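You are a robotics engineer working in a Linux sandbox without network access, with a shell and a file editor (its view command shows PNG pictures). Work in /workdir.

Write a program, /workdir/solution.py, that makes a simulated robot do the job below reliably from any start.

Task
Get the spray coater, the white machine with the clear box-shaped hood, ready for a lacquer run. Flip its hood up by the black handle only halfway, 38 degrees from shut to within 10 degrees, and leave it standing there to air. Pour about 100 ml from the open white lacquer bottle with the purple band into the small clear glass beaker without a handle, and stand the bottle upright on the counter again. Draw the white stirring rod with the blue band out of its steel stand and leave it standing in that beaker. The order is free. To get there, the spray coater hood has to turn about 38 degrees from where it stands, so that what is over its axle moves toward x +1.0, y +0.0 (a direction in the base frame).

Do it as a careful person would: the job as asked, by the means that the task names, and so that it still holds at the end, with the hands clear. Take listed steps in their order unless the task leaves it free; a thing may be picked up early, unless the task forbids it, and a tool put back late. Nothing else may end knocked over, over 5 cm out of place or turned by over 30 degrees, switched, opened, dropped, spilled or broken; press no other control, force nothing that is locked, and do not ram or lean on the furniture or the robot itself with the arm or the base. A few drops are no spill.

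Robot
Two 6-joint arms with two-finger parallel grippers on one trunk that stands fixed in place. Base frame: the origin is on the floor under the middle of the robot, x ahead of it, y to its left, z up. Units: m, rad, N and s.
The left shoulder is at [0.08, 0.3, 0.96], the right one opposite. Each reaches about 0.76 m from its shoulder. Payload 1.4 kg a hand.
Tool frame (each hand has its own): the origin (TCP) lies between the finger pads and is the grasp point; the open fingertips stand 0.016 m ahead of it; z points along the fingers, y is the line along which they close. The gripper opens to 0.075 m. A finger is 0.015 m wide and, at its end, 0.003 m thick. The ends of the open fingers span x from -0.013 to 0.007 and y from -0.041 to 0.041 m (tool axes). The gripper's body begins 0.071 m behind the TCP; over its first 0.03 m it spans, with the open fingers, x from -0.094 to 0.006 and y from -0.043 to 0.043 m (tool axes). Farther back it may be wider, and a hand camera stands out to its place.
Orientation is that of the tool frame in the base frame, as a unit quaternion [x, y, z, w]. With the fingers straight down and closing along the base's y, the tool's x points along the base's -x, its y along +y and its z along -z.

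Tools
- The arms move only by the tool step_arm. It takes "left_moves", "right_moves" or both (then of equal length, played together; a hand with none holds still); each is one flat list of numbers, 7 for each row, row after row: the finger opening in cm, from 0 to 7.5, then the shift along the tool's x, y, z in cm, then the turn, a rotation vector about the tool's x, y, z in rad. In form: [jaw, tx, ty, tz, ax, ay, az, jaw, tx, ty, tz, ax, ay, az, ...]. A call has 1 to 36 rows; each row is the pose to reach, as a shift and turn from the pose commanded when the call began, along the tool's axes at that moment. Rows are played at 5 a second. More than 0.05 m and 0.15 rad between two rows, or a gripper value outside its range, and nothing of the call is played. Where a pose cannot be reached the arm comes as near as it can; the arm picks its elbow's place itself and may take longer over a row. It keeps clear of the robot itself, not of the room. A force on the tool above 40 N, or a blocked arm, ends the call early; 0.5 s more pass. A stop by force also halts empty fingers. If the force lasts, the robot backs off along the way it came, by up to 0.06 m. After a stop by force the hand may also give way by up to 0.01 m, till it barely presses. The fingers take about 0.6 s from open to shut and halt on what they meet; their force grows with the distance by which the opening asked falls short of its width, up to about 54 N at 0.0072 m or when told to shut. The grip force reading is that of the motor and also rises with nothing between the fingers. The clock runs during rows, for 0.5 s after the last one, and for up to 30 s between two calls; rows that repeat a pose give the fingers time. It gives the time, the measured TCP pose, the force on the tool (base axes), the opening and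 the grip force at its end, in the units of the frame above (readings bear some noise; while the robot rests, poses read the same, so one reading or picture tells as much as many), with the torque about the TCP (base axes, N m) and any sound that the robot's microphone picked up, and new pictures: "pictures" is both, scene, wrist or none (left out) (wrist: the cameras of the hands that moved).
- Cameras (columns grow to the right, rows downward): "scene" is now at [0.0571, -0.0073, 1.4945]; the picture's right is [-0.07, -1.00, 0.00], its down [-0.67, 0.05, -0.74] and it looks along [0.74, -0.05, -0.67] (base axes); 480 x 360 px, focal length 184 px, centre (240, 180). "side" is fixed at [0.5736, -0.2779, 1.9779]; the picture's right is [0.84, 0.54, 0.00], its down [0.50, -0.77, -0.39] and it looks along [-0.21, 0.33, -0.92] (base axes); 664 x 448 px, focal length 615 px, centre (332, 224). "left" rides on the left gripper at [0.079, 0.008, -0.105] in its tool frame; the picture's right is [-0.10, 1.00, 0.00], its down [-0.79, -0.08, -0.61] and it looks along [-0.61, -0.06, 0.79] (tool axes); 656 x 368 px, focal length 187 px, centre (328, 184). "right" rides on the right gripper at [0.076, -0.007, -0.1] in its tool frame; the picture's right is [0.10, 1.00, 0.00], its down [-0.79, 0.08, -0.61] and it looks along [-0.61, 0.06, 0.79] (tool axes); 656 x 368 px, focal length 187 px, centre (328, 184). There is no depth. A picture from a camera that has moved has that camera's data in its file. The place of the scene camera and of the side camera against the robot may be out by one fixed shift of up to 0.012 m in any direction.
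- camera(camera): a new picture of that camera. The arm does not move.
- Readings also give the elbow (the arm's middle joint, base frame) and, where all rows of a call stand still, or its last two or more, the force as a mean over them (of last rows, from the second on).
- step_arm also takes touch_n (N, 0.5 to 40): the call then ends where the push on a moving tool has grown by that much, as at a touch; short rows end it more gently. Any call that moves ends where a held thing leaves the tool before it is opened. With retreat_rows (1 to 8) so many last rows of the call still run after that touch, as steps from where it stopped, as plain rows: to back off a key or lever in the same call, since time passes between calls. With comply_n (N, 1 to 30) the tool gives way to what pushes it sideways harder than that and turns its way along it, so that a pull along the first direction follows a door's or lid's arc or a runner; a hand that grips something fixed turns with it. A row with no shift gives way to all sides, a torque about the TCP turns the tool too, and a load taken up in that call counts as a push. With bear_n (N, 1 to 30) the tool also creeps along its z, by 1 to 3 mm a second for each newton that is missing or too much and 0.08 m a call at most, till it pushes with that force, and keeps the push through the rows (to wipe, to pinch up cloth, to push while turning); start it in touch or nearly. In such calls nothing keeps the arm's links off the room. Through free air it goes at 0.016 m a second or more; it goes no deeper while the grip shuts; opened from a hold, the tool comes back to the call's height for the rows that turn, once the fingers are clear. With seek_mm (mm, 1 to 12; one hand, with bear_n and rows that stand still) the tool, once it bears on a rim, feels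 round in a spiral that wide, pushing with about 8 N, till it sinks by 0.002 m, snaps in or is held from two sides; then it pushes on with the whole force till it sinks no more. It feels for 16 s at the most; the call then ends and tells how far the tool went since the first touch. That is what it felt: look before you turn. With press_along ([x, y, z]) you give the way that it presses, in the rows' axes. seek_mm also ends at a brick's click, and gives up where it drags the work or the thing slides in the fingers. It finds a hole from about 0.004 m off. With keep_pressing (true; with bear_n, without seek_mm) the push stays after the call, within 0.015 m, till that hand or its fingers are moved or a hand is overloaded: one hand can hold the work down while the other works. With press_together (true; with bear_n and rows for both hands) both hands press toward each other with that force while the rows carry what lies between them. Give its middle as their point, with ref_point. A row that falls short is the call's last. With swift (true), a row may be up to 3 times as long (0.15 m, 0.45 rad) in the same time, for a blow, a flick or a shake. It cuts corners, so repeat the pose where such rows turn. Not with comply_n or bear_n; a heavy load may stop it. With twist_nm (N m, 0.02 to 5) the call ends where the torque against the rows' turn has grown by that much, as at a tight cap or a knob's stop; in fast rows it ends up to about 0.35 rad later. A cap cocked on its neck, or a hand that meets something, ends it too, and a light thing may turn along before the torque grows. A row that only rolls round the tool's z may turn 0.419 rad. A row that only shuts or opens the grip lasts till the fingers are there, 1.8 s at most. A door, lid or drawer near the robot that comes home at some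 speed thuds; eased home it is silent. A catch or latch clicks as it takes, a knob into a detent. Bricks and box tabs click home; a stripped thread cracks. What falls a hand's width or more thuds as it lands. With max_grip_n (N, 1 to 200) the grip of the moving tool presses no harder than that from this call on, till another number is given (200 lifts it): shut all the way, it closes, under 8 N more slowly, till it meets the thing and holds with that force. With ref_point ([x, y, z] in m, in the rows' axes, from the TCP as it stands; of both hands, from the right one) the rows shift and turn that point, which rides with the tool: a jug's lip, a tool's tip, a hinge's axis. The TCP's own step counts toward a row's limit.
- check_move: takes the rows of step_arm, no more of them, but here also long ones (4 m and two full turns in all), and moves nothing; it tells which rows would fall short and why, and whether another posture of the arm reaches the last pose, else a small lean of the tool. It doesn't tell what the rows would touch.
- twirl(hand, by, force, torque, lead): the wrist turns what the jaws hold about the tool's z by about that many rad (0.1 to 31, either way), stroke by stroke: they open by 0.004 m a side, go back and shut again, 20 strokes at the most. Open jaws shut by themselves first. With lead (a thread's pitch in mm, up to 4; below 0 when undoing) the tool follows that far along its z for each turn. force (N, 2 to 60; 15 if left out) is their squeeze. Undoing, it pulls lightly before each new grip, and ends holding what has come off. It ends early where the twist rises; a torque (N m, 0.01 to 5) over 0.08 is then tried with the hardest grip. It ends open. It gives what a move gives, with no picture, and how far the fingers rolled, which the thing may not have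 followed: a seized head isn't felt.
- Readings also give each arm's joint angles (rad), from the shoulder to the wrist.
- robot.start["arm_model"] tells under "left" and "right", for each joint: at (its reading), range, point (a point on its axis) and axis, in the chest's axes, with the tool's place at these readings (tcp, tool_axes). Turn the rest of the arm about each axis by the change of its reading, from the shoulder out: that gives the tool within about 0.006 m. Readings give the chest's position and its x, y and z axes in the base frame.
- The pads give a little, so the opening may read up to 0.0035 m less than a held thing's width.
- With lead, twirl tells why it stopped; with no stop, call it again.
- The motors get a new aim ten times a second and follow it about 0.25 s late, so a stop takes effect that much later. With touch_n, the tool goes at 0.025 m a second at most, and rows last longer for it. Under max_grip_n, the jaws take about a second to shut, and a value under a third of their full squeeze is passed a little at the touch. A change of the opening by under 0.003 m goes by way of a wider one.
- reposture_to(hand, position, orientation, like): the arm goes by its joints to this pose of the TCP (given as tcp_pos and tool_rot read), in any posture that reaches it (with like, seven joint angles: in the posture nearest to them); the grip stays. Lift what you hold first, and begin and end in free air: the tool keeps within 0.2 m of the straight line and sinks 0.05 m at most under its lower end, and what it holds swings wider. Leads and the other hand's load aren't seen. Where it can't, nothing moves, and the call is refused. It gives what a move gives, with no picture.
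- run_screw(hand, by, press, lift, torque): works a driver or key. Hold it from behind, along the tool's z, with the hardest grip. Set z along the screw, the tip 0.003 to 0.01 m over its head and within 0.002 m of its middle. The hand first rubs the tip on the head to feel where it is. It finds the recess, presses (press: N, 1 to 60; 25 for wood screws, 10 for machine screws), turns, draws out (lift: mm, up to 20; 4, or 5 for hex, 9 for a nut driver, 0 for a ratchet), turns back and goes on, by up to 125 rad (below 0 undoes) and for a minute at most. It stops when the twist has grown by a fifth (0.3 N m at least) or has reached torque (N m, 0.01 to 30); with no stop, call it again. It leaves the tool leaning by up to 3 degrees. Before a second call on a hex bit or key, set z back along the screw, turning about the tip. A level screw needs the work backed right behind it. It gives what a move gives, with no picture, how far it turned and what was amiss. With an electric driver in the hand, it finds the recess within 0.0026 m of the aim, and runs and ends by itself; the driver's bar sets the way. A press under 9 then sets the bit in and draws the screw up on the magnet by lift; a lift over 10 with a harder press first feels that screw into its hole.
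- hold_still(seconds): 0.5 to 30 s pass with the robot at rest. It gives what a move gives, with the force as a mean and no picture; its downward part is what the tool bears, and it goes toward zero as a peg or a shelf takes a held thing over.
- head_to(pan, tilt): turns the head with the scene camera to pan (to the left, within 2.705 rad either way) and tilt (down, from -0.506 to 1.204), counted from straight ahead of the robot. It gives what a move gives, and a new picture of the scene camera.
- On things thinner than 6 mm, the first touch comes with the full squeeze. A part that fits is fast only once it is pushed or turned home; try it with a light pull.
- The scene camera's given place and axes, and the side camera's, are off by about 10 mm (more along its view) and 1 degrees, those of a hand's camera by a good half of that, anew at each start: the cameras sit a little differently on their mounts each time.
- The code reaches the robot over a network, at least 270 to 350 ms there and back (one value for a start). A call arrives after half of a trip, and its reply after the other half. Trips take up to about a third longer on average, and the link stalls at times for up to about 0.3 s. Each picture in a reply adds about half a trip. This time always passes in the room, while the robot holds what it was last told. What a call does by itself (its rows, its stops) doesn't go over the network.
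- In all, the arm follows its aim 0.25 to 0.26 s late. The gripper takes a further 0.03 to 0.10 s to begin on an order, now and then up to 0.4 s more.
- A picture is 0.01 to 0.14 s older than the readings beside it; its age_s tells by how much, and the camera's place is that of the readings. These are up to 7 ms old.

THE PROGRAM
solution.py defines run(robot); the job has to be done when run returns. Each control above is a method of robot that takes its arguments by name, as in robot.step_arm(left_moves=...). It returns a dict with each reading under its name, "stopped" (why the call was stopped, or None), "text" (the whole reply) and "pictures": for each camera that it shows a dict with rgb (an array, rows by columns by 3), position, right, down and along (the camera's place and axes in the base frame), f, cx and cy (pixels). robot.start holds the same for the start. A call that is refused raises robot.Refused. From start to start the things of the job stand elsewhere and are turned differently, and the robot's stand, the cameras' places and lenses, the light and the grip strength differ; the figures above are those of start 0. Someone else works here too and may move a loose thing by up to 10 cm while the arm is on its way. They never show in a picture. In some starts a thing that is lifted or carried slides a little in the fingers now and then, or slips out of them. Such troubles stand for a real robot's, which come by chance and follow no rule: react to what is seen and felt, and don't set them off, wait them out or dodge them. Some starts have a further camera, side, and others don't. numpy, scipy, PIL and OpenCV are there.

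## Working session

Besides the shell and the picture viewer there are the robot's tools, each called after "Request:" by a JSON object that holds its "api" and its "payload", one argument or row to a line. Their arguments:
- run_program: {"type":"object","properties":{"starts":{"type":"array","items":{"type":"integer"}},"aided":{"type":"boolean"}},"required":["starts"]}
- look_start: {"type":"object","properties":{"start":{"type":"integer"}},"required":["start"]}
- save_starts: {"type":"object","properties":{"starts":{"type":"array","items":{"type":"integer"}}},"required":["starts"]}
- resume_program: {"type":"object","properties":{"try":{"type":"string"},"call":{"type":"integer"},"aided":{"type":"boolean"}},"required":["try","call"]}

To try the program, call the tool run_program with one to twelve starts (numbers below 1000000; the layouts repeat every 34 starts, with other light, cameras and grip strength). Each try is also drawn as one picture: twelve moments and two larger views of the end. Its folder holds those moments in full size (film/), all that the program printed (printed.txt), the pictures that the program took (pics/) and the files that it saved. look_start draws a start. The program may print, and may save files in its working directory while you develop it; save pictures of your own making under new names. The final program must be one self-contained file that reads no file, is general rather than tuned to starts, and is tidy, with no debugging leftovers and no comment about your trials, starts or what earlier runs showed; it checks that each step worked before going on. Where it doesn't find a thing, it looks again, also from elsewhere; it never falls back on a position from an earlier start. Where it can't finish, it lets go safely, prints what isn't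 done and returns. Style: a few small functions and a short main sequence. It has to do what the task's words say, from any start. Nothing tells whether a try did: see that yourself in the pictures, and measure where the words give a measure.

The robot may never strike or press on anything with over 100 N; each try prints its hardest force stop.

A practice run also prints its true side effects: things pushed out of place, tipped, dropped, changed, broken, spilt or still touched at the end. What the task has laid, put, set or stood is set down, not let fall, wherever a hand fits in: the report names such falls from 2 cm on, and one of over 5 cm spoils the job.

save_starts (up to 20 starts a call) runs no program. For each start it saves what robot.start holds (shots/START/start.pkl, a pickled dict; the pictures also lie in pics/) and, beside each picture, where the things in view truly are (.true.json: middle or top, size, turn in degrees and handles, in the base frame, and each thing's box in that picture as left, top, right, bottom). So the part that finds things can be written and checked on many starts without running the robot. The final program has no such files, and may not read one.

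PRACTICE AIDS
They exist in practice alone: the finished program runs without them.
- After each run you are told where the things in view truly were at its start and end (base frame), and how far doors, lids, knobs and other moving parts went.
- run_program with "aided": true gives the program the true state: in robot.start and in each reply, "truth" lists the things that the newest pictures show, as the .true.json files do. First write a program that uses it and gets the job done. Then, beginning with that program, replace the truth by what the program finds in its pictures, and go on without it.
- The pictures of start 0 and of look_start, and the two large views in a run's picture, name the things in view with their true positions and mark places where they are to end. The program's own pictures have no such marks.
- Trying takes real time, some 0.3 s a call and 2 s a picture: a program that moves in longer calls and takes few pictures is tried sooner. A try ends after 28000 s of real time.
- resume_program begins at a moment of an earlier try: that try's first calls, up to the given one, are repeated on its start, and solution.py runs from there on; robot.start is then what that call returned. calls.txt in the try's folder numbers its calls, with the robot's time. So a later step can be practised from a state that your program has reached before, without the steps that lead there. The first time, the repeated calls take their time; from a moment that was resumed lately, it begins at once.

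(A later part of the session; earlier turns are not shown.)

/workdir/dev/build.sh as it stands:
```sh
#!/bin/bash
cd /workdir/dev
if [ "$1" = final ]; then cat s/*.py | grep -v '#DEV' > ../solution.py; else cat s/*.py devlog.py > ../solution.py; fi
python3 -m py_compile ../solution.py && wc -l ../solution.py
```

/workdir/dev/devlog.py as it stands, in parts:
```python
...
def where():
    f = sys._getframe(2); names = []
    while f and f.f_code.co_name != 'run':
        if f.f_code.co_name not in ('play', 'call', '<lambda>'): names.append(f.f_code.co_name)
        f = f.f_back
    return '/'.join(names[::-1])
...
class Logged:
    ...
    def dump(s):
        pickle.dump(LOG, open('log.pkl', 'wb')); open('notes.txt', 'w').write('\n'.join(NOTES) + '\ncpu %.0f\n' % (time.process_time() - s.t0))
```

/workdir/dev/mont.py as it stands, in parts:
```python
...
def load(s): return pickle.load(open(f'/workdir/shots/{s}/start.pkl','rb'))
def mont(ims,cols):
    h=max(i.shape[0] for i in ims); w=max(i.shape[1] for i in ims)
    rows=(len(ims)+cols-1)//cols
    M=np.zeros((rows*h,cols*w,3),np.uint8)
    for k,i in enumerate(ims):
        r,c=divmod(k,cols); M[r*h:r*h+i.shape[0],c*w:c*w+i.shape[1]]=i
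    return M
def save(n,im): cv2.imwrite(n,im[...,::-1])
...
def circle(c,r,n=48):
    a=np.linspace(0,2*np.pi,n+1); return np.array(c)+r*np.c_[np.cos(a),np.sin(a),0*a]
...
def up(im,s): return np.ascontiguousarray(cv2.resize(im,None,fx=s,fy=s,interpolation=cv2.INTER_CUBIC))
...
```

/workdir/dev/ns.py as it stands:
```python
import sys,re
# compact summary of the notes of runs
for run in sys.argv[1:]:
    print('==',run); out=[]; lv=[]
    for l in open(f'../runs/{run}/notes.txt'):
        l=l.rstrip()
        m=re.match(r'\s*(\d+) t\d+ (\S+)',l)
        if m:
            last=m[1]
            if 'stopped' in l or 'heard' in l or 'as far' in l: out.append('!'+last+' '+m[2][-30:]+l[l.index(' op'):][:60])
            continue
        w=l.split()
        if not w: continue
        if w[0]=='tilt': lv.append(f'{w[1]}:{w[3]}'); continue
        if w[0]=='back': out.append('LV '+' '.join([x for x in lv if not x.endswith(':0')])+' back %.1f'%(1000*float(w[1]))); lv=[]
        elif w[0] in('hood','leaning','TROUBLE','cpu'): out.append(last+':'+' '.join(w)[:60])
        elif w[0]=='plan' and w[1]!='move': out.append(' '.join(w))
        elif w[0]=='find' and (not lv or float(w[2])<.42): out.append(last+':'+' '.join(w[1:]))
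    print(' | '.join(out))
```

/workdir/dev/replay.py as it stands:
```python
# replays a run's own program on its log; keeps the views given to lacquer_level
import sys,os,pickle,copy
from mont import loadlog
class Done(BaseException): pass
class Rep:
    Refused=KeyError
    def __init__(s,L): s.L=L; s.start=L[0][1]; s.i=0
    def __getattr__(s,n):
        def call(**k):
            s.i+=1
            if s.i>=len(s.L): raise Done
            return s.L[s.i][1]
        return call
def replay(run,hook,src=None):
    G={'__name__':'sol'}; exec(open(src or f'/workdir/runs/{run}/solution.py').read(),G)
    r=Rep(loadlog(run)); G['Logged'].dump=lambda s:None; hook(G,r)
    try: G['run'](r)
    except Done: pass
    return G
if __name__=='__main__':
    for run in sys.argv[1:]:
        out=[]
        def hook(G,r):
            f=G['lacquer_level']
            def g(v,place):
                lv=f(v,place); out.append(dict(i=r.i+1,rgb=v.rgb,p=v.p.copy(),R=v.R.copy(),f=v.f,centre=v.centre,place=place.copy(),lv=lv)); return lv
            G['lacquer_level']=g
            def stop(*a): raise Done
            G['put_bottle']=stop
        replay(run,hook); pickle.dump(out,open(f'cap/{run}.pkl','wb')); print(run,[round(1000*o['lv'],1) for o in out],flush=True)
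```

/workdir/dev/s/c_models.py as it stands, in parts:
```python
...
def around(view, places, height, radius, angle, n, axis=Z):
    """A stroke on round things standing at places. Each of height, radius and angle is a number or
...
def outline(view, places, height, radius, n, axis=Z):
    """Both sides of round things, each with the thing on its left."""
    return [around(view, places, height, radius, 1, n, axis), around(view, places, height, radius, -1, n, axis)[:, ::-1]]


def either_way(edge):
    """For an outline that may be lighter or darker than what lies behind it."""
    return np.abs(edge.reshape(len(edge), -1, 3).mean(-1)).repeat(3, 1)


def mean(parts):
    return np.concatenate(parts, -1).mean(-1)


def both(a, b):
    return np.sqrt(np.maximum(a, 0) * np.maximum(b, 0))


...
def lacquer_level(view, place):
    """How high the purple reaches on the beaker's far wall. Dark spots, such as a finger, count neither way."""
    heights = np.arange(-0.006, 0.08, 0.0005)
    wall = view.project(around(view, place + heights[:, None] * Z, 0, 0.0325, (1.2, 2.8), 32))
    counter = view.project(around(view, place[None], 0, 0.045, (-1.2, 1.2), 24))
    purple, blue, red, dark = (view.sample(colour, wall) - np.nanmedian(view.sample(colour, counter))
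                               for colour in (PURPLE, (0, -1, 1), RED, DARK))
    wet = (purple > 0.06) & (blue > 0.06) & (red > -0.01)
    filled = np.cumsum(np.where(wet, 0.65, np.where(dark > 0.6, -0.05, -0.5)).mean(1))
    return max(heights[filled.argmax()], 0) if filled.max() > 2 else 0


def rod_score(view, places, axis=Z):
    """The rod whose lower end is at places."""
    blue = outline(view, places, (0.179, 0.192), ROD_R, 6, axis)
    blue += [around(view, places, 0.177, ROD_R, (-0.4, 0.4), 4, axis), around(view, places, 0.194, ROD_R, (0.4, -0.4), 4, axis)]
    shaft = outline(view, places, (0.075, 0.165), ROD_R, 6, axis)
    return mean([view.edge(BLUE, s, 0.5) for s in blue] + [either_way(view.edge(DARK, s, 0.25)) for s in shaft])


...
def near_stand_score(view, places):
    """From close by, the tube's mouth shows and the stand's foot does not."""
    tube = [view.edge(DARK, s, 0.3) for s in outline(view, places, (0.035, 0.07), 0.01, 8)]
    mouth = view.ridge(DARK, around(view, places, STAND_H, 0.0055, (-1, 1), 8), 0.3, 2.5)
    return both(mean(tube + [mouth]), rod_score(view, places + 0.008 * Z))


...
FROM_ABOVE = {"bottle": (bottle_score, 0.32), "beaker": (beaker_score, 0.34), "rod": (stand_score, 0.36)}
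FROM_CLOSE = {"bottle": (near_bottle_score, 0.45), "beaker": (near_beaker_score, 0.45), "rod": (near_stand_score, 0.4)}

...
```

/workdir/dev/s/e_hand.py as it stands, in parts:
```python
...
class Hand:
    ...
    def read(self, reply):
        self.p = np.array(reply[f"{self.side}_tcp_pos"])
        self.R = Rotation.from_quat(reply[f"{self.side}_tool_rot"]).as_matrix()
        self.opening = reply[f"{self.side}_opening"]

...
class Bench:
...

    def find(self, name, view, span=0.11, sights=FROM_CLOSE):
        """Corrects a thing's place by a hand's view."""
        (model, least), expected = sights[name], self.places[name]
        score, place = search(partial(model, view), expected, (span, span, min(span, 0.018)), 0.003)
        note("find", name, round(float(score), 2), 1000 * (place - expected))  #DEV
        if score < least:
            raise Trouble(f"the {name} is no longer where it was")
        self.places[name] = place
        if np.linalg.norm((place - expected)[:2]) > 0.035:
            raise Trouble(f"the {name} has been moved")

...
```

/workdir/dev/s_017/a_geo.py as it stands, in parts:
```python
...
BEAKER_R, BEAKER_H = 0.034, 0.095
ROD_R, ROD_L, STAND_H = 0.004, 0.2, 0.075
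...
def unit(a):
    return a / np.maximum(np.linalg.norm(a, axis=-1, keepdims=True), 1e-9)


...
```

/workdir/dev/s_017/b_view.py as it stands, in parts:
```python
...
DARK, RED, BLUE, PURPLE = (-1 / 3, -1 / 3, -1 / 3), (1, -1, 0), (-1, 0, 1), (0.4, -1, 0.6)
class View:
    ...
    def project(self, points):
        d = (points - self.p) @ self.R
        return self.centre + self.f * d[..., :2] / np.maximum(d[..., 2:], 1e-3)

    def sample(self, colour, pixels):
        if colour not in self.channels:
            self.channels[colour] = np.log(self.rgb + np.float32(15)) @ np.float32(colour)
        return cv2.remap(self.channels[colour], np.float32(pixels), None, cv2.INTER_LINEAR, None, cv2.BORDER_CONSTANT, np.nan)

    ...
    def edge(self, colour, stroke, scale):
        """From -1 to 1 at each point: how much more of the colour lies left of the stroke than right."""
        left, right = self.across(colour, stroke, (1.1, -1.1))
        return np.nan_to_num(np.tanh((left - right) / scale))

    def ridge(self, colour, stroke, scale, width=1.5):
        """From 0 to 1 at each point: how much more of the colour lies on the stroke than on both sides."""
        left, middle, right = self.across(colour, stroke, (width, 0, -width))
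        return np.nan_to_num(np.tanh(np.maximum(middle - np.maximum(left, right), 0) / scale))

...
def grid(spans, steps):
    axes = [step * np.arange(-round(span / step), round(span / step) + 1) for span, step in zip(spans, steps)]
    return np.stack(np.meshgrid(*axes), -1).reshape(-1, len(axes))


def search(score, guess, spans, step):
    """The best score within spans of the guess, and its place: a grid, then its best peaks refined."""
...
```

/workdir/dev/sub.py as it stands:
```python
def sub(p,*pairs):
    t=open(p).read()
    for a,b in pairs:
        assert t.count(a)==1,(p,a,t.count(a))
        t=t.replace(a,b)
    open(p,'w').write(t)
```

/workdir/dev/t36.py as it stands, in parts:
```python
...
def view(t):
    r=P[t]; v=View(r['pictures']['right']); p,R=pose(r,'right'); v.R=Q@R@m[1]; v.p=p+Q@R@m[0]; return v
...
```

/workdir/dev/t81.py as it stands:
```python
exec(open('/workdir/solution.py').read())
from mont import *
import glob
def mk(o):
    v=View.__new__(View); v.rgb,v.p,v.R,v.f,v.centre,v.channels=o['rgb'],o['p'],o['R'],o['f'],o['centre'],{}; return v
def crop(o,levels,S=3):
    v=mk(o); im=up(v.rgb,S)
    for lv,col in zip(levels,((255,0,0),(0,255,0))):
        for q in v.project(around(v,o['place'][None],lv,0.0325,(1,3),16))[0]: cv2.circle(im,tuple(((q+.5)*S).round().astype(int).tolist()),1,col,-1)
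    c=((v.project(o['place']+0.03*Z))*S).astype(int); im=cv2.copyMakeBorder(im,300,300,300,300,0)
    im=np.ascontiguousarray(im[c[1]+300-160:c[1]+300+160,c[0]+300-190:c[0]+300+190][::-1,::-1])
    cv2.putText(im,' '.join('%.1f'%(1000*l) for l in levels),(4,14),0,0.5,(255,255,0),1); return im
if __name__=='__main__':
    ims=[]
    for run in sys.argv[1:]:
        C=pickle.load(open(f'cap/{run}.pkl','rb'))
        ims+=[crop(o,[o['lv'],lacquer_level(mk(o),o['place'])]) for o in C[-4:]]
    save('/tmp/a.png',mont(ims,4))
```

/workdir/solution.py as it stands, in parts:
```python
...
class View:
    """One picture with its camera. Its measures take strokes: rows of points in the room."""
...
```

```bash
cd /workdir/dev; python3 ns.py 019_start218 019_start222 019_start224 019_start236; sed -n '/reach the rod/,$p' ../runs/019_start236/notes.txt | sed 's/attempt.persist.//' | cut -c1-130 | head -60
```

```text
== 019_start218
plan reach the handle ['left', (0, 0), (-12, -18), -90] room 51 | 15:hood 11.6 aim 13.1 drag 6 | 16:hood 24.4 aim 25.1 drag 6.0 | 17:hood 37.6 aim 37.9 drag 6.0 | plan take the bottle and pour ['left', 20, -20] room 13 | 24:bottle 0.86 [ 3.2 3. -0.4] | 26:bottle 0.78 [3.4 0.5 2.1] | plan pour ['left', 20, -8, 1] room 13 | 38:beaker 0.89 [ 8.4 1.9 -0.6] | 40:beaker 0.86 [-0.2 0.8 -0.4] | LV 80.0:7.5 80.0:10.5 80.0:21.0 80.0:22.0 80.8:15.5 81.6:17.5 81.6:27.0 back 27.5 | plan reach the rod ['left', -15] room 61 | 84:rod 0.78 [ 3.5 -2.3 0.9] | 86:rod 0.69 [ 0.8 0.2 -0.4] | plan put the rod into the beaker [0, 12, 0.1, 0.05] room 35 | 94:beaker 0.52 [ 3. -4.5 1.3] | 104:leaning 0.62 [-45.9 -1.9 175.1] | 105:cpu 49
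== 019_start222
plan reach the handle ['left', (12, 24), (-25, -10), 90] room 26 | 15:hood 13.0 aim 13.6 drag 6 | 16:hood 26.1 aim 26.5 drag 6.0 | 17:hood 38.7 aim 39.0 drag 6.0 | plan take the bottle and pour ['right', 20, 10] room 15 | 24:bottle 0.78 [-1. 9.9 -6.8] | 26:bottle 0.75 [-2.6 -0.8 0.2] | plan pour ['right', np.float64(21.00840571943025), 64, -1] room 19 | 38:beaker 0.8 [ 1.9 5.3 -0.2] | 40:beaker 0.79 [ 0.9 0. -0.4] | LV 75.6:2.5 75.6:4.5 75.6:6.0 76.4:5.5 77.2:7.0 78.0:4.0 78.8:4.5 79.6:4.0 80.4:20.0 80.4:24.0 80.4:30.0 back 32.5 | plan reach the rod ['left', -15] room 61 | 88:rod 0.75 [ 2.8 -2.3 -0.8] | 90:rod 0.73 [ 0.5 -0.2 0.4] | plan put the rod into the beaker [-45, 12, 0.1, 0.05] room 27 | 98:beaker 0.65 [ 3.2 3.2 -0.6] | 108:leaning 0.6 [-44.4 48.4 179.2] | 109:cpu 53
== 019_start224
plan reach the handle ['left', (0, 12), (-25, -18), 90] room 54 | 15:hood 13.3 aim 13.6 drag 6 | 16:hood 25.6 aim 26.8 drag 6.0 | 17:hood 37.9 aim 39.0 drag 6.0 | plan take the bottle and pour ['right', 20, 30] room 12 | 24:bottle 0.81 [-6.6 -2.3 1.1] | 26:bottle 0.72 [ 1.9 3.4 -1.5] | plan pour ['right', np.float64(19.358287269453474), 64, -1] room 21 | 38:beaker 0.66 [ 1.7 -4.5 6. ] | 40:beaker 0.66 [ 0. -0.2 0.2] | LV 77.8:2.0 77.8:4.0 77.8:5.0 78.6:6.0 79.4:14.0 79.4:15.5 80.2:18.5 80.2:20.0 81.0:22.0 81.0:23.5 81.8:25.0 82.6:28.5 82.6:31.0 back 27.5 | plan reach the rod ['left', 0] room 61 | 92:rod 0.75 [ 4.7 -2.8 -1.3] | 94:rod 0.75 [0.2 0.2 0.4] | plan put the rod into the beaker [-30, 12, 0.13, 0.05] room 35 | 102:beaker 0.52 [-0. -0.5 -0.9] | 112:leaning 0.68 [-38.3 25.1 176.3] | 113:cpu 51
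== 019_start236
plan reach the handle ['left', (12, 24), (-25, -10), 90] room 30 | 15:hood 12.8 aim 13.3 drag 6 | 16:hood 24.5 aim 26.3 drag 6.0 | 17:hood 35.0 aim 38.0 drag 6.0 | 18:hood 36.8 aim 39.0 drag 7.5 | plan take the bottle and pour ['left', 20, -40] room 17 | 25:bottle 0.94 [ 14.8 -15. 0.9] | 27:bottle 0.81 [0. 2.8 1.3] | plan pour ['left', np.float64(19.770816881947674), 8, 1] room 20 | 39:beaker 0.85 [12.9 -9.6 -0.7] | 41:beaker 0.79 [ 0.7 -0.4 -1.7] | LV 77.8:1.0 78.6:5.0 78.6:5.0 79.4:8.5 79.4:18.0 79.4:19.5 80.2:23.0 80.2:24.5 81.0:27.5 81.0:29.0 81.8:34.5 back 36.5 | plan reach the rod ['left', -15] room 61 | 90:rod 0.47 [-32.8 11.6 5.1] | 92:rod 0.43 [ 8.4 -3.2 -3.4] | 98:TROUBLE the fingers missed the rod | plan reach the rod ['left', -15] room 59 | 103:rod 0.45 [-37.9 12.8 6.6] | 103:TROUBLE the rod has been moved | plan reach the rod ['left', -15] room 59 | 108:rod 0.45 [-37.9 13.3 6. ] | 108:TROUBLE the rod has been moved | plan reach the rod ['left', -15] room 59 | 113:rod 0.44 [-35.1 11.6 5.1] | 114:cpu 66
      plan reach the rod ['left', -15] room 61
      plan move [] room 60
 89 t202 stand_rod/take/travel/move l p[ 339  212 1124] lag[2 0 4] sag[-0.4 -0.8  0.2] op45.0 
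 90 t203 stand_rod/take/look/picture l p[ 339  212 1124] lag[2 0 4] sag[-0.4 -0.8  0.2] op45.0 
      coater 0.55
      look left shift [-13.   11.8   5.6] twist [-0.8 -1.7  0.1]
      find rod 0.47 [-32.8  11.6   5.1]
 91 t206 stand_rod/take/move l p[ 369  199 1097] lag[ 1  0 -2] sag[-0.   0.1  0.2] op45.0 
 92 t208 stand_rod/take/look/picture l p[ 369  199 1097] lag[ 1  0 -2] sag[-0.   0.1  0.2] op45.0 
      coater 0.54
      look left shift [-13.3  12.6   5.5] twist [-0.7 -1.6  0.1]
      find rod 0.43 [ 8.4 -3.2 -3.4]
 93 t212 stand_rod/take/move l p[ 429  181 1046] lag[ 1  1 -4] sag[ 0.2  0.3 -0.1] op45.0 
 94 t214 stand_rod/take/set_jaw l p[ 430  181 1044] lag[ 1  1 -2] sag[-0.   0.1 -0. ] op0.1 
 95 t215 stand_rod/take/picture l p[ 430  181 1044] lag[ 1  1 -2] sag[-0.   0.1 -0. ] op0.1 
 96 t216 stand_rod/take/let_go/move l p[ 430  181 1044] lag[0 0 0] sag[ 0.  0. -0.] op0.1 
 97 t218 stand_rod/take/let_go/set_jaw l p[ 429  180 1044] lag[0 1 0] sag[ 0.1 -0.   0.2] op45.5 
 98 t220 stand_rod/take/let_go/move l p[ 374  194 1086] lag[-1  1  5] sag[-0.2 -0.4  0.5] op45.5 
      TROUBLE the fingers missed the rod
      plan move [] room 50
 99 t223 survey/park/travel/move l p[ 263  397 1073] lag[0 1 2] sag[-0.2  0.  -0.6] op45.5 
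      coater 0.64
      spot hood 0.92 36.2
      spot beaker 0.46 [532.1 153.8 900. ]
      spot rod 0.53 [445.1 185.  900. ]
      spot bottle 0.49 [ 537.3 -174.5  900. ]
      coater 0.64
      spot hood 0.92 36.1
      spot beaker 0.46 [532.3 153.8 900. ]
      spot rod 0.53 [445.6 185.  900. ]
      spot bottle 0.49 [ 537.3 -173.8  900. ]
      plan reach the rod ['left', -15] room 59
      plan move [] room 69
102 t232 stand_rod/take/travel/move l p[ 344  211 1124] lag[2 1 4] sag[-0.4 -0.9  0.1] op45.5 
103 t233 stand_rod/take/look/picture l p[ 344  211 1124] lag[2 1 4] sag[-0.4 -0.9  0.2] op45.5 
      coater 0.55
      look left shift [-12.8  12.2   5.4] twist [-0.8 -1.7  0.1]
      find rod 0.45 [-37.9  12.8   6.6]
      TROUBLE the rod has been moved
      plan move [] room 65
104 t238 survey/park/travel/move l p[ 263  397 1078] lag[ 0  1 -4] sag[-0.5  0.4 -0.2] op45.5 
      coater 0.64
      spot hood 0.93 36.3
      spot beaker 0.46 [532.1 154.2 900. ]
      spot rod 0.52 [444.8 185.2 900. ]
      spot bottle 0.5 [ 537.8 -174.8  900. ]
      coater 0.64
      spot hood 0.92 36.2
      spot beaker 0.45 [531.9 153.8 900. ]
      spot rod 0.53 [445.1 185.  900. ]
      spot bottle 0.49 [ 537.6 -174.5  900. ]
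      plan reach the rod ['left', -15] room 59
      plan move [] room 67
107 t247 stand_rod/take/travel/move l p[ 343  211 1125] lag[4 0 3] sag[-0.3 -0.8  0.1] op45.5 
108 t248 stand_rod/take/look/picture l p[ 343  212 1125] lag[3 0 3] sag[-0.3 -0.8  0. ] op45.5 
      coater 0.54
      look left shift [-13.9  12.9   5.2] twist [-0.7 -1.7  0. ]
      find rod 0.45 [-37.9  13.3   6. ]
      TROUBLE the rod has been moved
      plan move [] room 65
```

```bash
cd /workdir/dev; cat > cap2.py <<'EOF'
# keeps all views given to find / lacquer_level
from replay import *
for run in sys.argv[1:]:
    out=[]; lv=[]
    def hook(G,r):
        f=G['Bench'].find; f2=G['lacquer_level']
        pk=lambda v: dict(i=r.i+1,rgb=v.rgb,p=v.p.copy(),R=v.R.copy(),f=v.f,centre=v.centre)
        def g(s,name,v,span=.11,sights=G['FROM_CLOSE']):
            o=dict(pk(v),name=name,span=span,close=sights is G['FROM_CLOSE'],guess=s.places[name].copy(),coater=s.places['coater'],truth={t['name']:t for t in r.L[r.i][1].get('truth',[])}); out.append(o)
            try: f(s,name,v,span,sights)
            finally: o['place']=s.places[name].copy()
        G['Bench'].find=g
        def g2(v,place):
            l=f2(v,place); lv.append(dict(pk(v),place=place.copy(),lv=l)); return l
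        G['lacquer_level']=g2
    replay(run,hook); pickle.dump(lv,open(f'cap/{run}.pkl','wb')); pickle.dump(out,open(f'capf/{run}.pkl','wb')); print(run,len(out),len(lv),flush=True)
EOF
mkdir -p capf; export OMP_NUM_THREADS=1; (python3 cap2.py 019_start218 019_start222 018_start210 018_start220 018_start211 &  python3 cap2.py 019_start224 019_start236 018_start212 018_start205 018_start218; wait) | grep start
cat > t84.py <<'EOF'
exec(open('t81.py').read().split("if __name__")[0])
ims=[]
for o in pickle.load(open('capf/019_start236.pkl','rb')):
    if o['name']=='rod' and len(ims)<2:
        v=mk(o); S=3; im=up(v.rgb,S)
        for pl,col in((o['guess'] if not ims else g0,(0,255,0)),(o['place'],(255,0,0))):
            for st in outline(v,pl[None],(0.035,0.07),0.01,8)+outline(v,pl[None],(0.08,0.2),0.004,12)+[around(v,pl[None],STAND_H,.0055,(-1,1),8)]:
                for q in v.project(st[0]): cv2.circle(im,tuple(((q+.5)*S).round().astype(int).tolist()),1,col,-1)
        g0=o['guess']; ims.append(np.ascontiguousarray(im[::-1,::-1][:,650:1350]))
save('/tmp/a.png',mont(ims,2))
EOF
python3 t84.py
```

```text
019_start224 27 23
019_start218 22 18
019_start222 24 20
019_start236 27 21
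018_start210 17 13
018_start212 16 12
018_start220 17 13
018_start205 17 13
018_start211 16 12
018_start218 17 13
```

View /tmp/a.png

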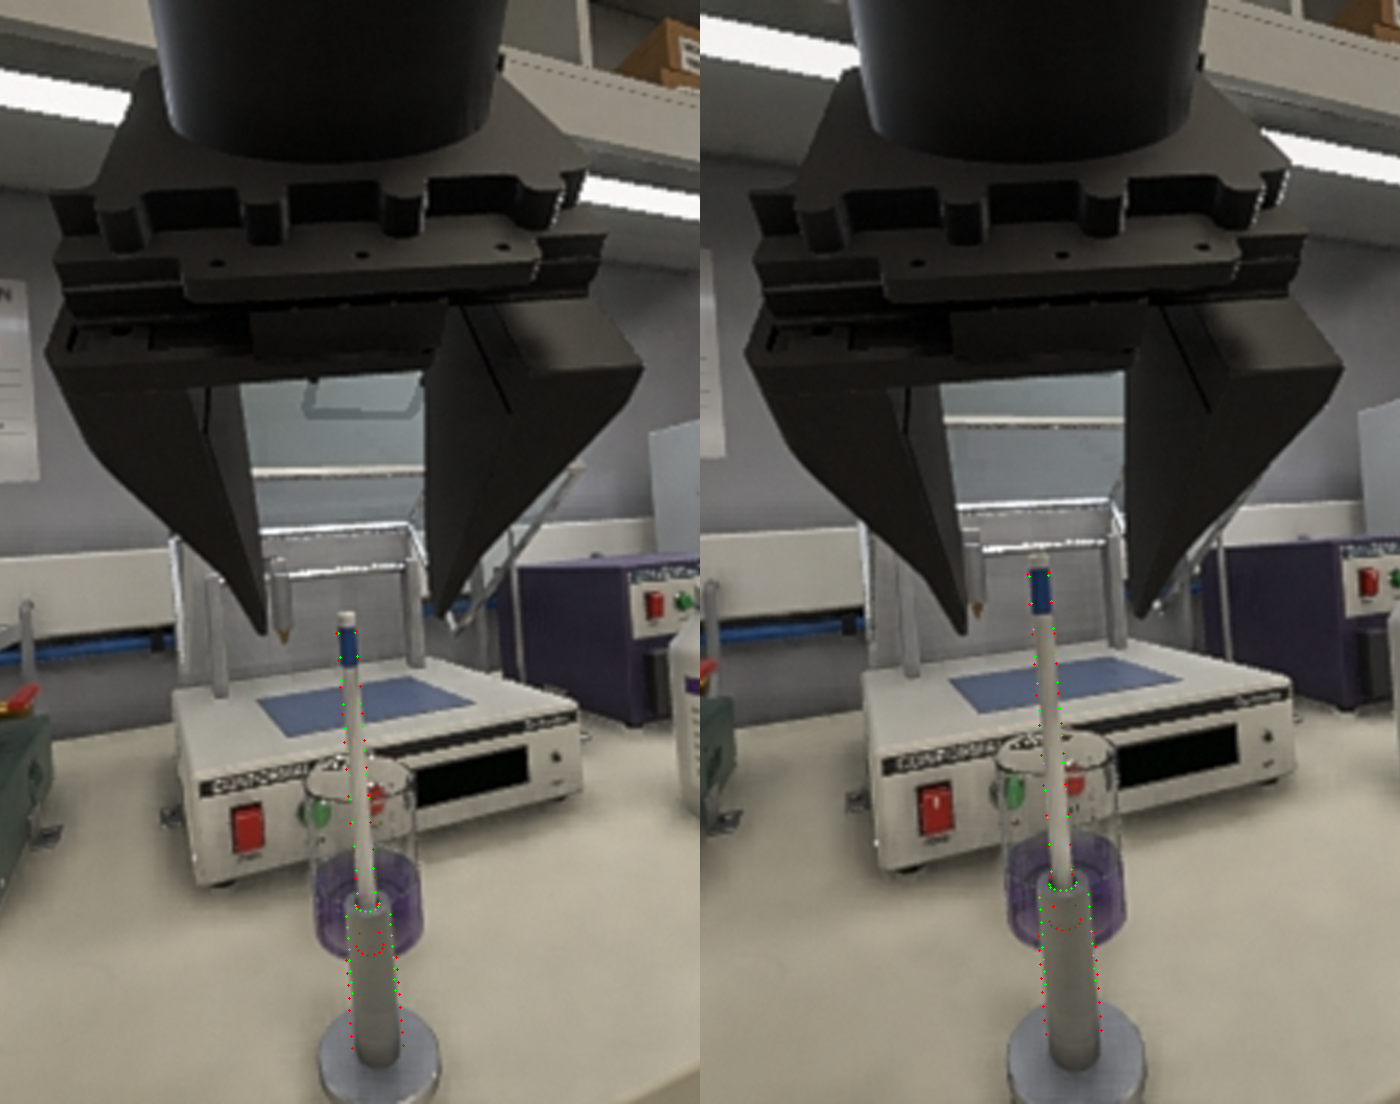

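```bash
cd /workdir/dev; grep -l "near_stand" t*.py; cat > t85.py <<'EOF'
exec(open('t81.py').read().split("if __name__")[0])
def parts(view,places):
    tube=mean([either_way(view.edge(DARK,s,0.2)) for s in outline(view,places,(0.035,0.07),0.01,9)])
    mouth=mean([view.ridge(DARK,around(view,places,STAND_H,0.0055,(-1,1),8),0.3,2.5)])
    return tube,mouth,rod_score(view,places+0.008*Z)
def v1(view,places):
    t,m,r=parts(view,places); return both((t+m)/2,r)
def v2(view,places):
    t,m,r=parts(view,places); return both(both(t,m),r)
for f in sorted(glob.glob('capf/*.pkl')):
    n=0
    for o in pickle.load(open(f,'rb')):
        if o['name']!='rod' or n>1: continue
        n+=1; v=mk(o); s=f[5:-4]
        for m in (near_stand_score,v1,v2):
            sc,pl=search(partial(m,v),o['guess'],(.11,.11,.018),.003)
            P=pl+grid((.06,.06,.018),(.003,)*3); P=P[np.linalg.norm((P-pl)[:,:2],axis=1)>.015]; x=np.concatenate([m(v,p) for p in np.array_split(P,20)]).max()
            s+=' | %.2f/%.2f %s'%(sc,x,(1000*(pl-o['guess'])).round())
        print(s,np.round(parts(v,pl[None]),2).ravel().tolist(),flush=True)
EOF
python3 t85.py
```

```text
t69.py
018_start205 | 0.74/0.61 [ 3. -1.  0.] | 0.73/0.56 [ 3. -1.  0.] | 0.73/0.48 [ 3. -1.  0.] [0.9900000095367432, 0.7200000286102295, 0.6299999952316284]
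018_start205 | 0.69/0.39 [ 1.  0. -0.] | 0.70/0.39 [ 1. -0. -0.] | 0.70/0.33 [ 1. -0. -0.] [0.9300000071525574, 0.6899999976158142, 0.6100000143051147]
018_start210 | 0.68/0.56 [ 1. -2. -0.] | 0.68/0.53 [ 1. -2. -0.] | 0.66/0.41 [ 2. -2. -1.] [0.9599999785423279, 0.5400000214576721, 0.6100000143051147]
018_start210 | 0.61/0.40 [-1.  1.  0.] | 0.63/0.40 [-1.  1.  1.] | 0.62/0.30 [-1.  1.  1.] [0.9200000166893005, 0.6000000238418579, 0.5199999809265137]
018_start211 | 0.62/0.56 [ 3.  0. -1.] | 0.65/0.52 [2. 0. 1.] | 0.64/0.41 [ 4.  0. -1.] [0.8700000047683716, 0.44999998807907104, 0.6499999761581421]
018_start211 | 0.65/0.39 [-2.  0.  1.] | 0.67/0.46 [-2.  0.  1.] | 0.67/0.44 [-2.  0.  1.] [0.7599999904632568, 0.550000011920929, 0.6899999976158142]
018_start212 | 0.76/0.64 [ 3. -0.  0.] | 0.77/0.60 [ 3. -0.  0.] | 0.76/0.52 [ 2. -0.  0.] [0.9599999785423279, 0.6700000166893005, 0.7200000286102295]
018_start212 | 0.60/0.46 [ 0. -2. -0.] | 0.62/0.45 [ 1. -2. -1.] | 0.61/0.34 [ 0. -2. -0.] [0.9300000071525574, 0.6100000143051147, 0.49000000953674316]
018_start218 | 0.79/0.60 [ 7. -6. -1.] | 0.81/0.58 [ 7. -6. -1.] | 0.81/0.58 [ 7. -6. -1.] [0.9399999976158142, 0.75, 0.7699999809265137]
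018_start218 | 0.67/0.38 [-4.  3.  2.] | 0.70/0.38 [-5.  3.  3.] | 0.69/0.37 [-5.  3.  3.] [0.8700000047683716, 0.6800000071525574, 0.6299999952316284]
018_start220 | 0.59/0.55 [1. 2. 1.] | 0.64/0.51 [0. 2. 1.] | 0.62/0.45 [1. 2. 1.] [0.8600000143051147, 0.41999998688697815, 0.6299999952316284]
018_start220 | 0.61/0.41 [ 2. -1. -1.] | 0.67/0.41 [ 2. -1. -0.] | 0.67/0.34 [ 2. -1. -0.] [0.75, 0.6600000262260437, 0.6399999856948853]
019_start218 | 0.78/0.60 [ 4. -2.  1.] | 0.79/0.57 [ 4. -2.  1.] | 0.78/0.55 [ 4. -2.  1.] [0.9599999785423279, 0.6800000071525574, 0.75]
019_start218 | 0.69/0.36 [ 1.  0. -0.] | 0.72/0.38 [ 0.  0. -0.] | 0.72/0.37 [ 0.  0. -0.] [0.8899999856948853, 0.6499999761581421, 0.6700000166893005]
019_start222 | 0.75/0.62 [ 3. -2. -1.] | 0.75/0.57 [ 3. -2. -1.] | 0.74/0.45 [ 3. -2. -1.] [0.9800000190734863, 0.7099999785423279, 0.6700000166893005]
019_start222 | 0.73/0.53 [ 1. -0.  0.] | 0.74/0.53 [ 1. -0.  0.] | 0.74/0.40 [ 1. -0.  0.] [0.9599999785423279, 0.7200000286102295, 0.6499999761581421]
019_start224 | 0.75/0.55 [ 5. -3. -1.] | 0.77/0.51 [ 5. -3. -1.] | 0.77/0.44 [ 5. -3. -1.] [0.949999988079071, 0.8199999928474426, 0.6700000166893005]
019_start224 | 0.75/0.47 [0. 0. 0.] | 0.76/0.45 [0. 0. 0.] | 0.76/0.35 [0. 0. 0.] [0.949999988079071, 0.7300000190734863, 0.6899999976158142]
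019_start236 | 0.47/0.39 [-33.  12.   5.] | 0.66/0.58 [ 4. -1.  0.] | 0.66/0.47 [ 4. -1.  0.] [0.7099999785423279, 0.5600000023841858, 0.6899999976158142]
019_start236 | 0.43/0.34 [ 8. -3. -3.] | 0.72/0.50 [ 35. -12.  -5.] | 0.72/0.42 [ 35. -12.  -5.] [0.7599999904632568, 0.6399999856948853, 0.7400000095367432]
```

```bash
cd /workdir/dev; cat > /tmp/ed.py <<'EOF'
import sys; sys.path.insert(0,'/workdir/dev')
from sub import sub
sub('s/c_models.py',
('''    tube = [view.edge(DARK, s, 0.3) for s in outline(view, places, (0.035, 0.07), 0.01, 8)]
''','''    tube = [either_way(view.edge(DARK, s, 0.2)) for s in outline(view, places, (0.035, 0.07), 0.01, 9)]
'''),
('both(mean(tube + [mouth]), rod_score','both(both(mean(tube), mean([mouth])), rod_score'),
('(near_stand_score, 0.4)','(near_stand_score, 0.45)'))
EOF
python3 /tmp/ed.py; ./build.sh
cat > t86.py <<'EOF'
exec(open('t81.py').read().split("if __name__")[0])
def crop2(o,S=2):
    v=mk(o); im=up(v.rgb,S); P=o['place'][None]; lv=lacquer_level(v,o['place'])
    for st,col in [(around(v,P,lv,0.0325,(1,3),16),(0,255,0)),(around(v,P,0.003,0.033,(-1,1),16),(255,0,0))]+[(s,(255,255,0)) for s in outline(v,P,(.005,.065),.0343,8)]:
        for q in v.project(st)[0]: cv2.circle(im,tuple(((q+.5)*S).round().astype(int).tolist()),1,col,-1)
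    c=((v.project(o['place']+0.015*Z))*S).astype(int); im=cv2.copyMakeBorder(im,300,300,300,300,0)
    im=np.ascontiguousarray(im[c[1]+300-140:c[1]+300+140,c[0]+300-160:c[0]+300+160][::-1,::-1])
    cv2.putText(im,'%d: %.1f %s'%(o['i'],1000*lv,(1000*o['place']).round()),(4,14),0,0.5,(255,255,0),1); return im
if __name__=='__main__':
    ims=[]
    for a in sys.argv[1:]:
        run,n=a.split(':'); ims+=[crop2(o) for o in pickle.load(open(f'cap/{run}.pkl','rb'))[-int(n):]]
    save('/tmp/a.png',mont(ims,5))
EOF
python3 t86.py 019_start218:10 019_start222:10
```

```text
996 ../solution.py
```

View /tmp/a.png

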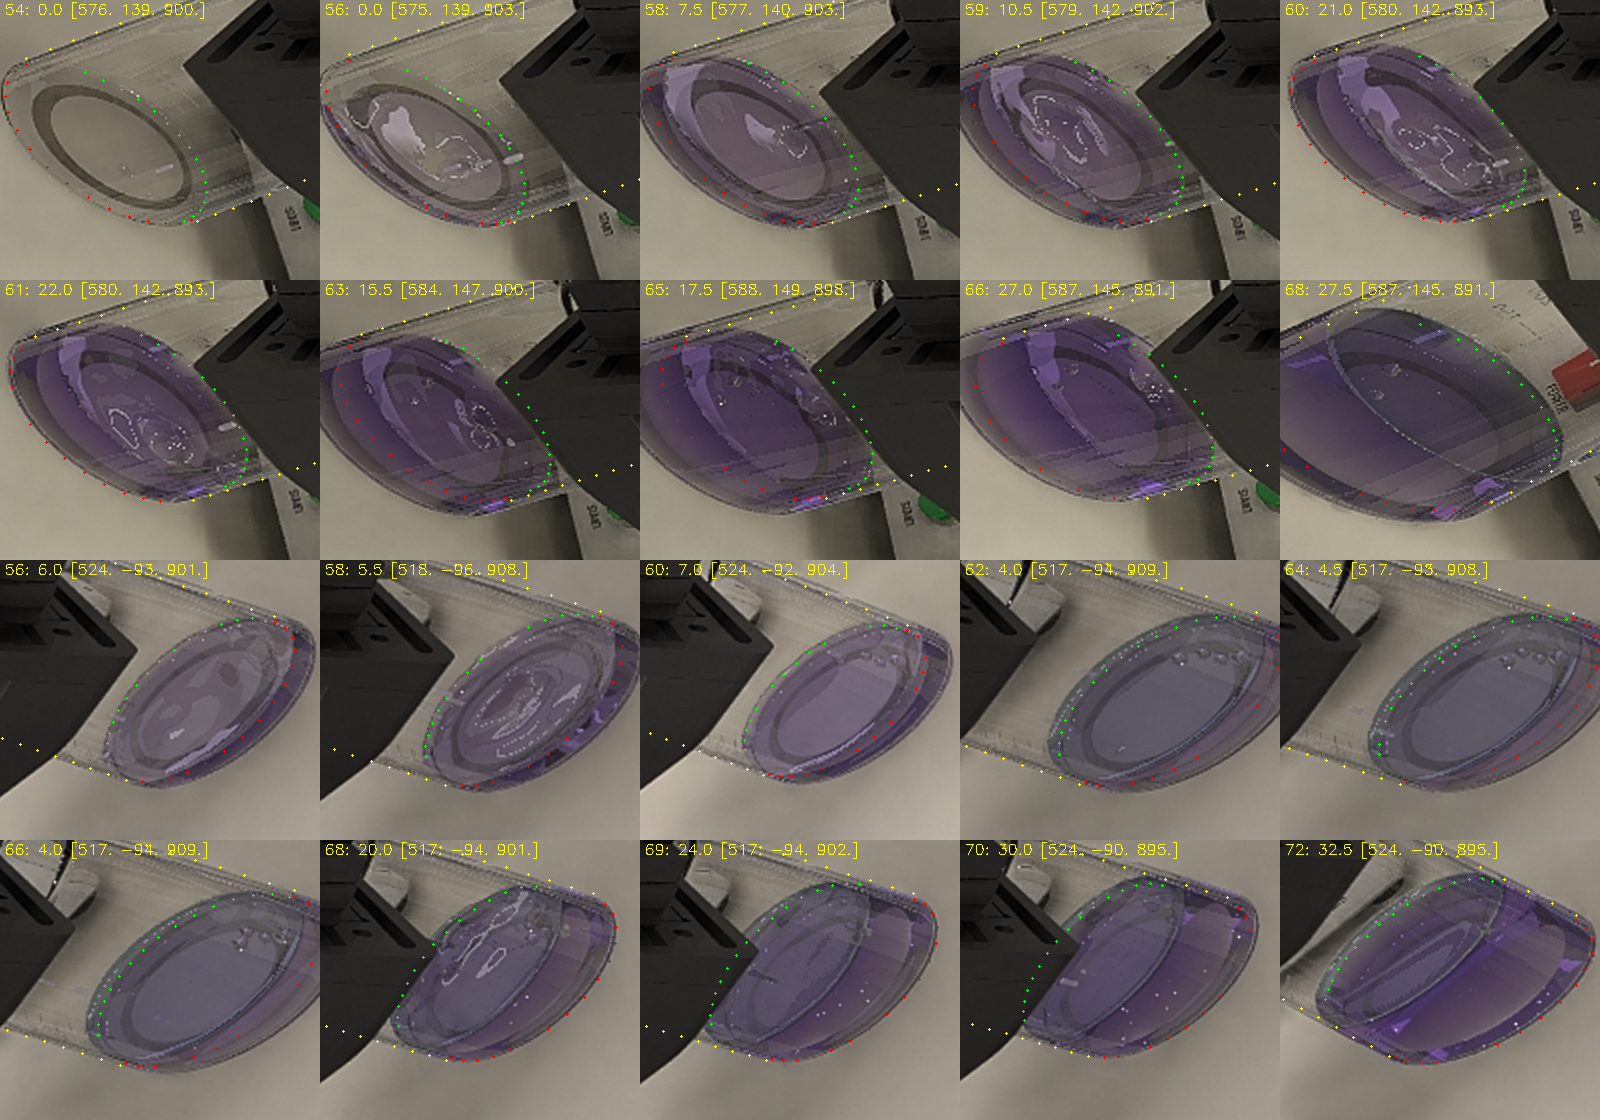

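```bash
cd /workdir/dev; cat > t87.py <<'EOF'
exec(open('t86.py').read().split("if __name__")[0])
ZB,RB=float(sys.argv[1])/1000,float(sys.argv[2])/1000
def beaker_base(view, places, scale):
    ring = partial(around, view, places)
    width = max(1.5, 0.0045 * view.f / np.linalg.norm(places[0] - view.p))
    dry = mean([view.ridge(DARK, ring(0.001, 0.0235, (-2, 2), 32), scale, width)])
    foot = outline(view, places, (0.004, 0.012), BEAKER_R, 3) + [ring(ZB, RB, (-0.9, 0.9), 18)]
    wet = mean([(view.edge(PURPLE, s, 0.12) + view.edge(DARK, s, 0.25)) / 2 for s in foot])
    inside, outside = (view.sample(PURPLE, view.project(ring(0, radius, (-1, 1), 8))) for radius in (0.02, 0.05))
    return np.where(np.median(inside - outside, -1) > 0.1, wet, dry)
ims=[]
for f in sorted(glob.glob('capf/*.pkl')):
    C=[o for o in pickle.load(open(f,'rb')) if o['name']=='beaker' and o['close']]; place=C[0]['guess']; s=''; ref=None
    for k,o in enumerate(C):
        v=mk(o); sp=.009 if k else .04; sc,place=search(partial(near_beaker_score,v),place,(sp,sp,min(sp,.018)),.003); lv=lacquer_level(v,place); o['place']=place
        ray=unit(place-v.p); upv=unit(Z-ray*ray[2])
        if lv==0: ref=place; sd=sc
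        else: s+=' %.0f(%.2f %.0f %.0f)'%(1000*lv,sc,1000*(place-ref)@upv,1000*(place-ref)@ray)
    print(f[5:-4],'%.2f'%sd,s)
    if f[5:-4] in sys.argv[3:]: ims+=[crop2(o) for o in C[-10:]]
if ims: save('/tmp/a.png',mont(ims,5))
EOF
python3 t87.py 1 33.5 019_start218 019_start222
```

```text
Traceback (most recent call last):
  File "/workdir/dev/t87.py", line 1, in <module>
    exec(open('t86.py').read().split("if __name__")[0])
    ~~~~^^^^^^^^^^^^^^^^^^^^^^^^^^^^^^^^^^^^^^^^^^^^^^^
  File "<string>", line 1
    exec(open('t81.py').read().split("
                                     ^
SyntaxError: unterminated string literal (detected at line 1)
```

View /tmp/a.png

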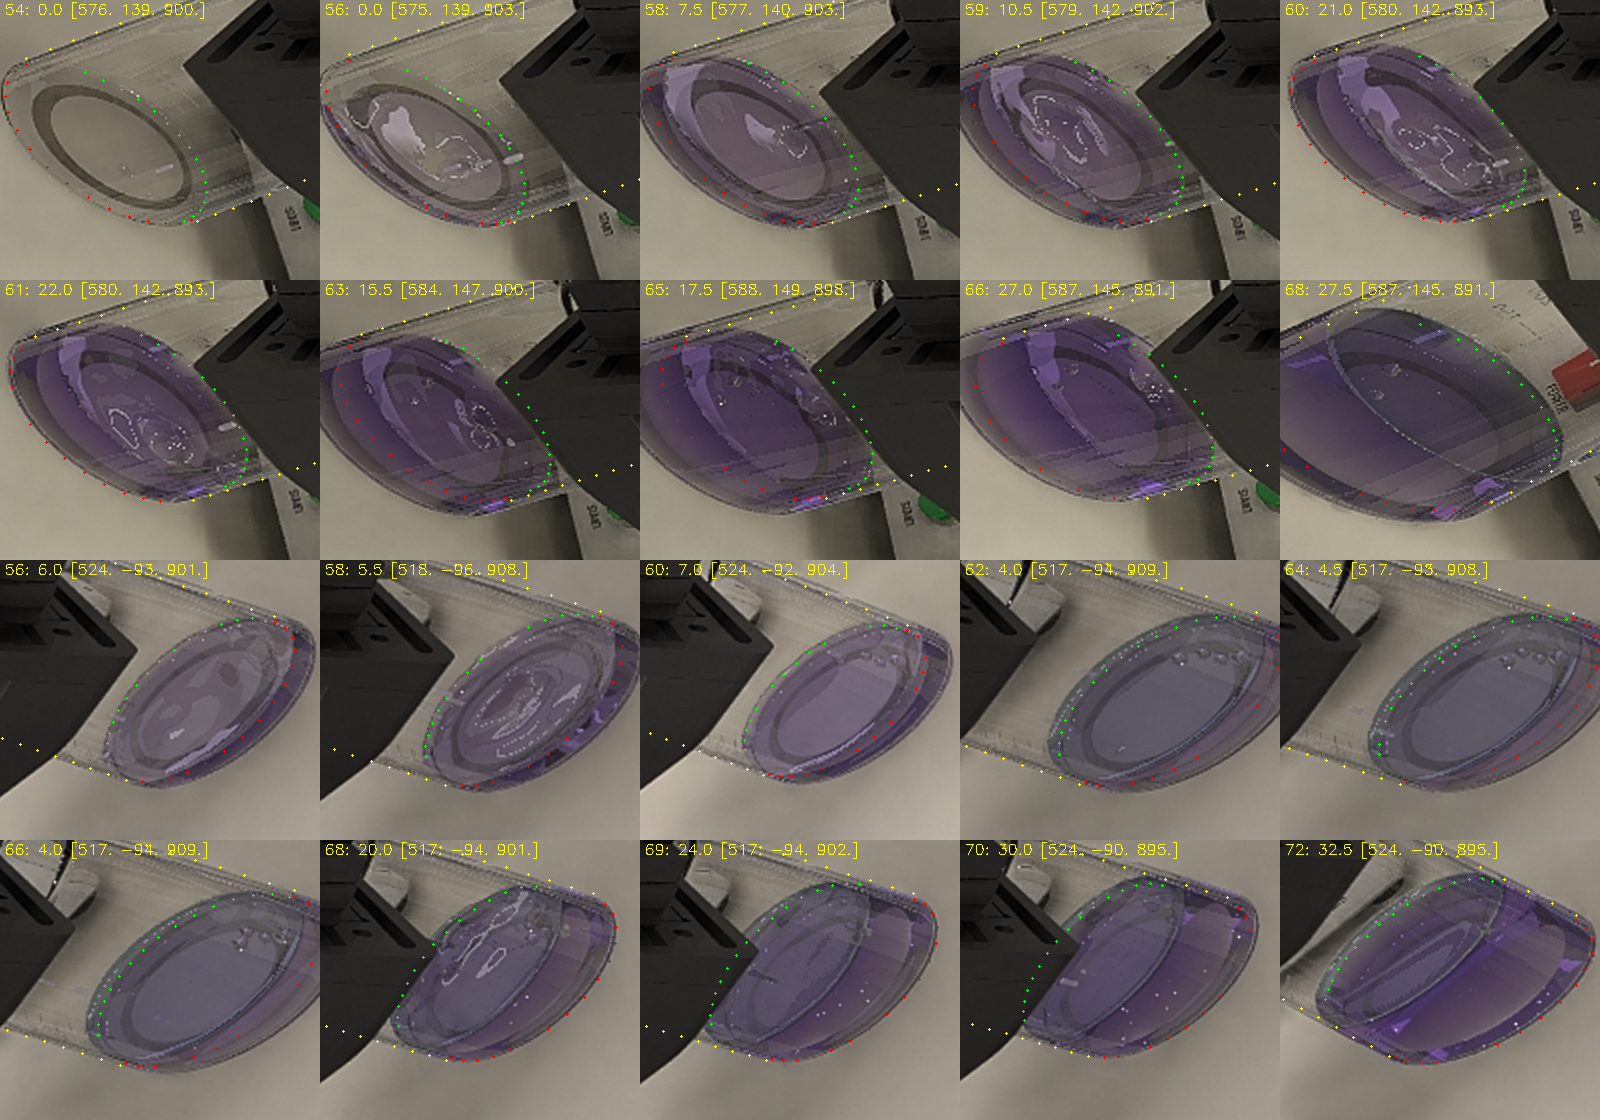

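```bash
cd /workdir/dev; cat > lib.py <<'EOF'
exec(open('/workdir/solution.py').read())
from mont import *
import glob
def mk(o):
    v=View.__new__(View); v.rgb,v.p,v.R,v.f,v.centre,v.channels=o['rgb'],o['p'],o['R'],o['f'],o['centre'],{}; return v
def dots(im,v,st,S,col):
    for q in v.project(st)[0]: cv2.circle(im,tuple(((q+.5)*S).round().astype(int).tolist()),1,col,-1)
def crop2(o,S=2):
    v=mk(o); im=up(v.rgb,S); P=o['place'][None]; lv=lacquer_level(v,o['place'])
    for st,col in [(around(v,P,lv,0.0325,(1,3),16),(0,255,0)),(around(v,P,0.001,0.0335,(-1,1),16),(255,0,0))]+[(s,(255,255,0)) for s in outline(v,P,(.005,.065),.0343,8)]: dots(im,v,st,S,col)
    c=((v.project(o['place']+0.015*Z))*S).astype(int); im=cv2.copyMakeBorder(im,300,300,300,300,0)
    im=np.ascontiguousarray(im[c[1]+300-140:c[1]+300+140,c[0]+300-160:c[0]+300+160][::-1,::-1])
    cv2.putText(im,'%d: %.1f %s'%(o['i'],1000*lv,(1000*o['place']).round()),(4,14),0,0.5,(255,255,0),1); return im
EOF
sed -i 's/(red > -0.01)/(red > -0.08)/' s/c_models.py; ./build.sh
sed -i "1s/.*/exec(open('lib.py').read())/" t87.py; python3 t87.py 1 33.5 019_start218 019_start222
```

```text
996 ../solution.py
018_start205 0.70  5(0.60 1 0) 16(0.65 0 0) 27(0.60 1 0) 32(0.67 1 1)
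018_start210 0.65  15(0.58 -2 7) 33(0.59 -2 8) 39(0.60 -1 3)
018_start211 0.88  3(0.86 1 -1) 16(0.73 0 2) 30(0.74 1 4)
018_start212 0.62  3(0.64 -1 -3) 16(0.67 1 4) 31(0.67 0 4)
018_start218 0.79  3(0.71 3 -1) 19(0.63 1 15) 26(0.60 2 1) 32(0.45 12 15)
018_start220 0.73  3(0.70 3 1) 15(0.63 2 3) 28(0.61 3 2) 37(0.62 1 13)
019_start218 0.71  8(0.67 1 2) 18(0.59 -1 15) 20(0.63 -2 17) 21(0.63 -2 17) 29(0.59 -4 31) 37(0.58 -4 42) 33(0.58 -2 29)
019_start222 0.73  3(0.58 1 -6) 5(0.59 2 1) 8(0.63 -0 -3) 14(0.64 -2 3) 12(0.69 0 -3) 6(0.64 3 -4) 7(0.65 3 -4) 6(0.69 3 -10) 21(0.67 -1 -0) 25(0.67 -1 -1) 28(0.67 -1 -1)
019_start224 0.63  0(0.56 2 -0) 7(0.57 0 2) 7(0.59 1 1) 9(0.60 1 1) 14(0.64 0 4) 15(0.68 1 3) 16(0.68 2 -1) 18(0.70 2 -0) 21(0.71 2 -0) 23(0.71 2 0) 24(0.72 3 0) 27(0.70 2 -0) 30(0.71 2 1)
019_start236 0.83  1(0.71 1 1) 12(0.64 -1 16) 13(0.68 -0 10) 11(0.71 2 -3) 13(0.74 2 -3) 15(0.76 2 -2) 18(0.76 2 -3) 20(0.76 2 -3) 27(0.75 0 11) 29(0.76 0 14) 29(0.77 2 2)
```

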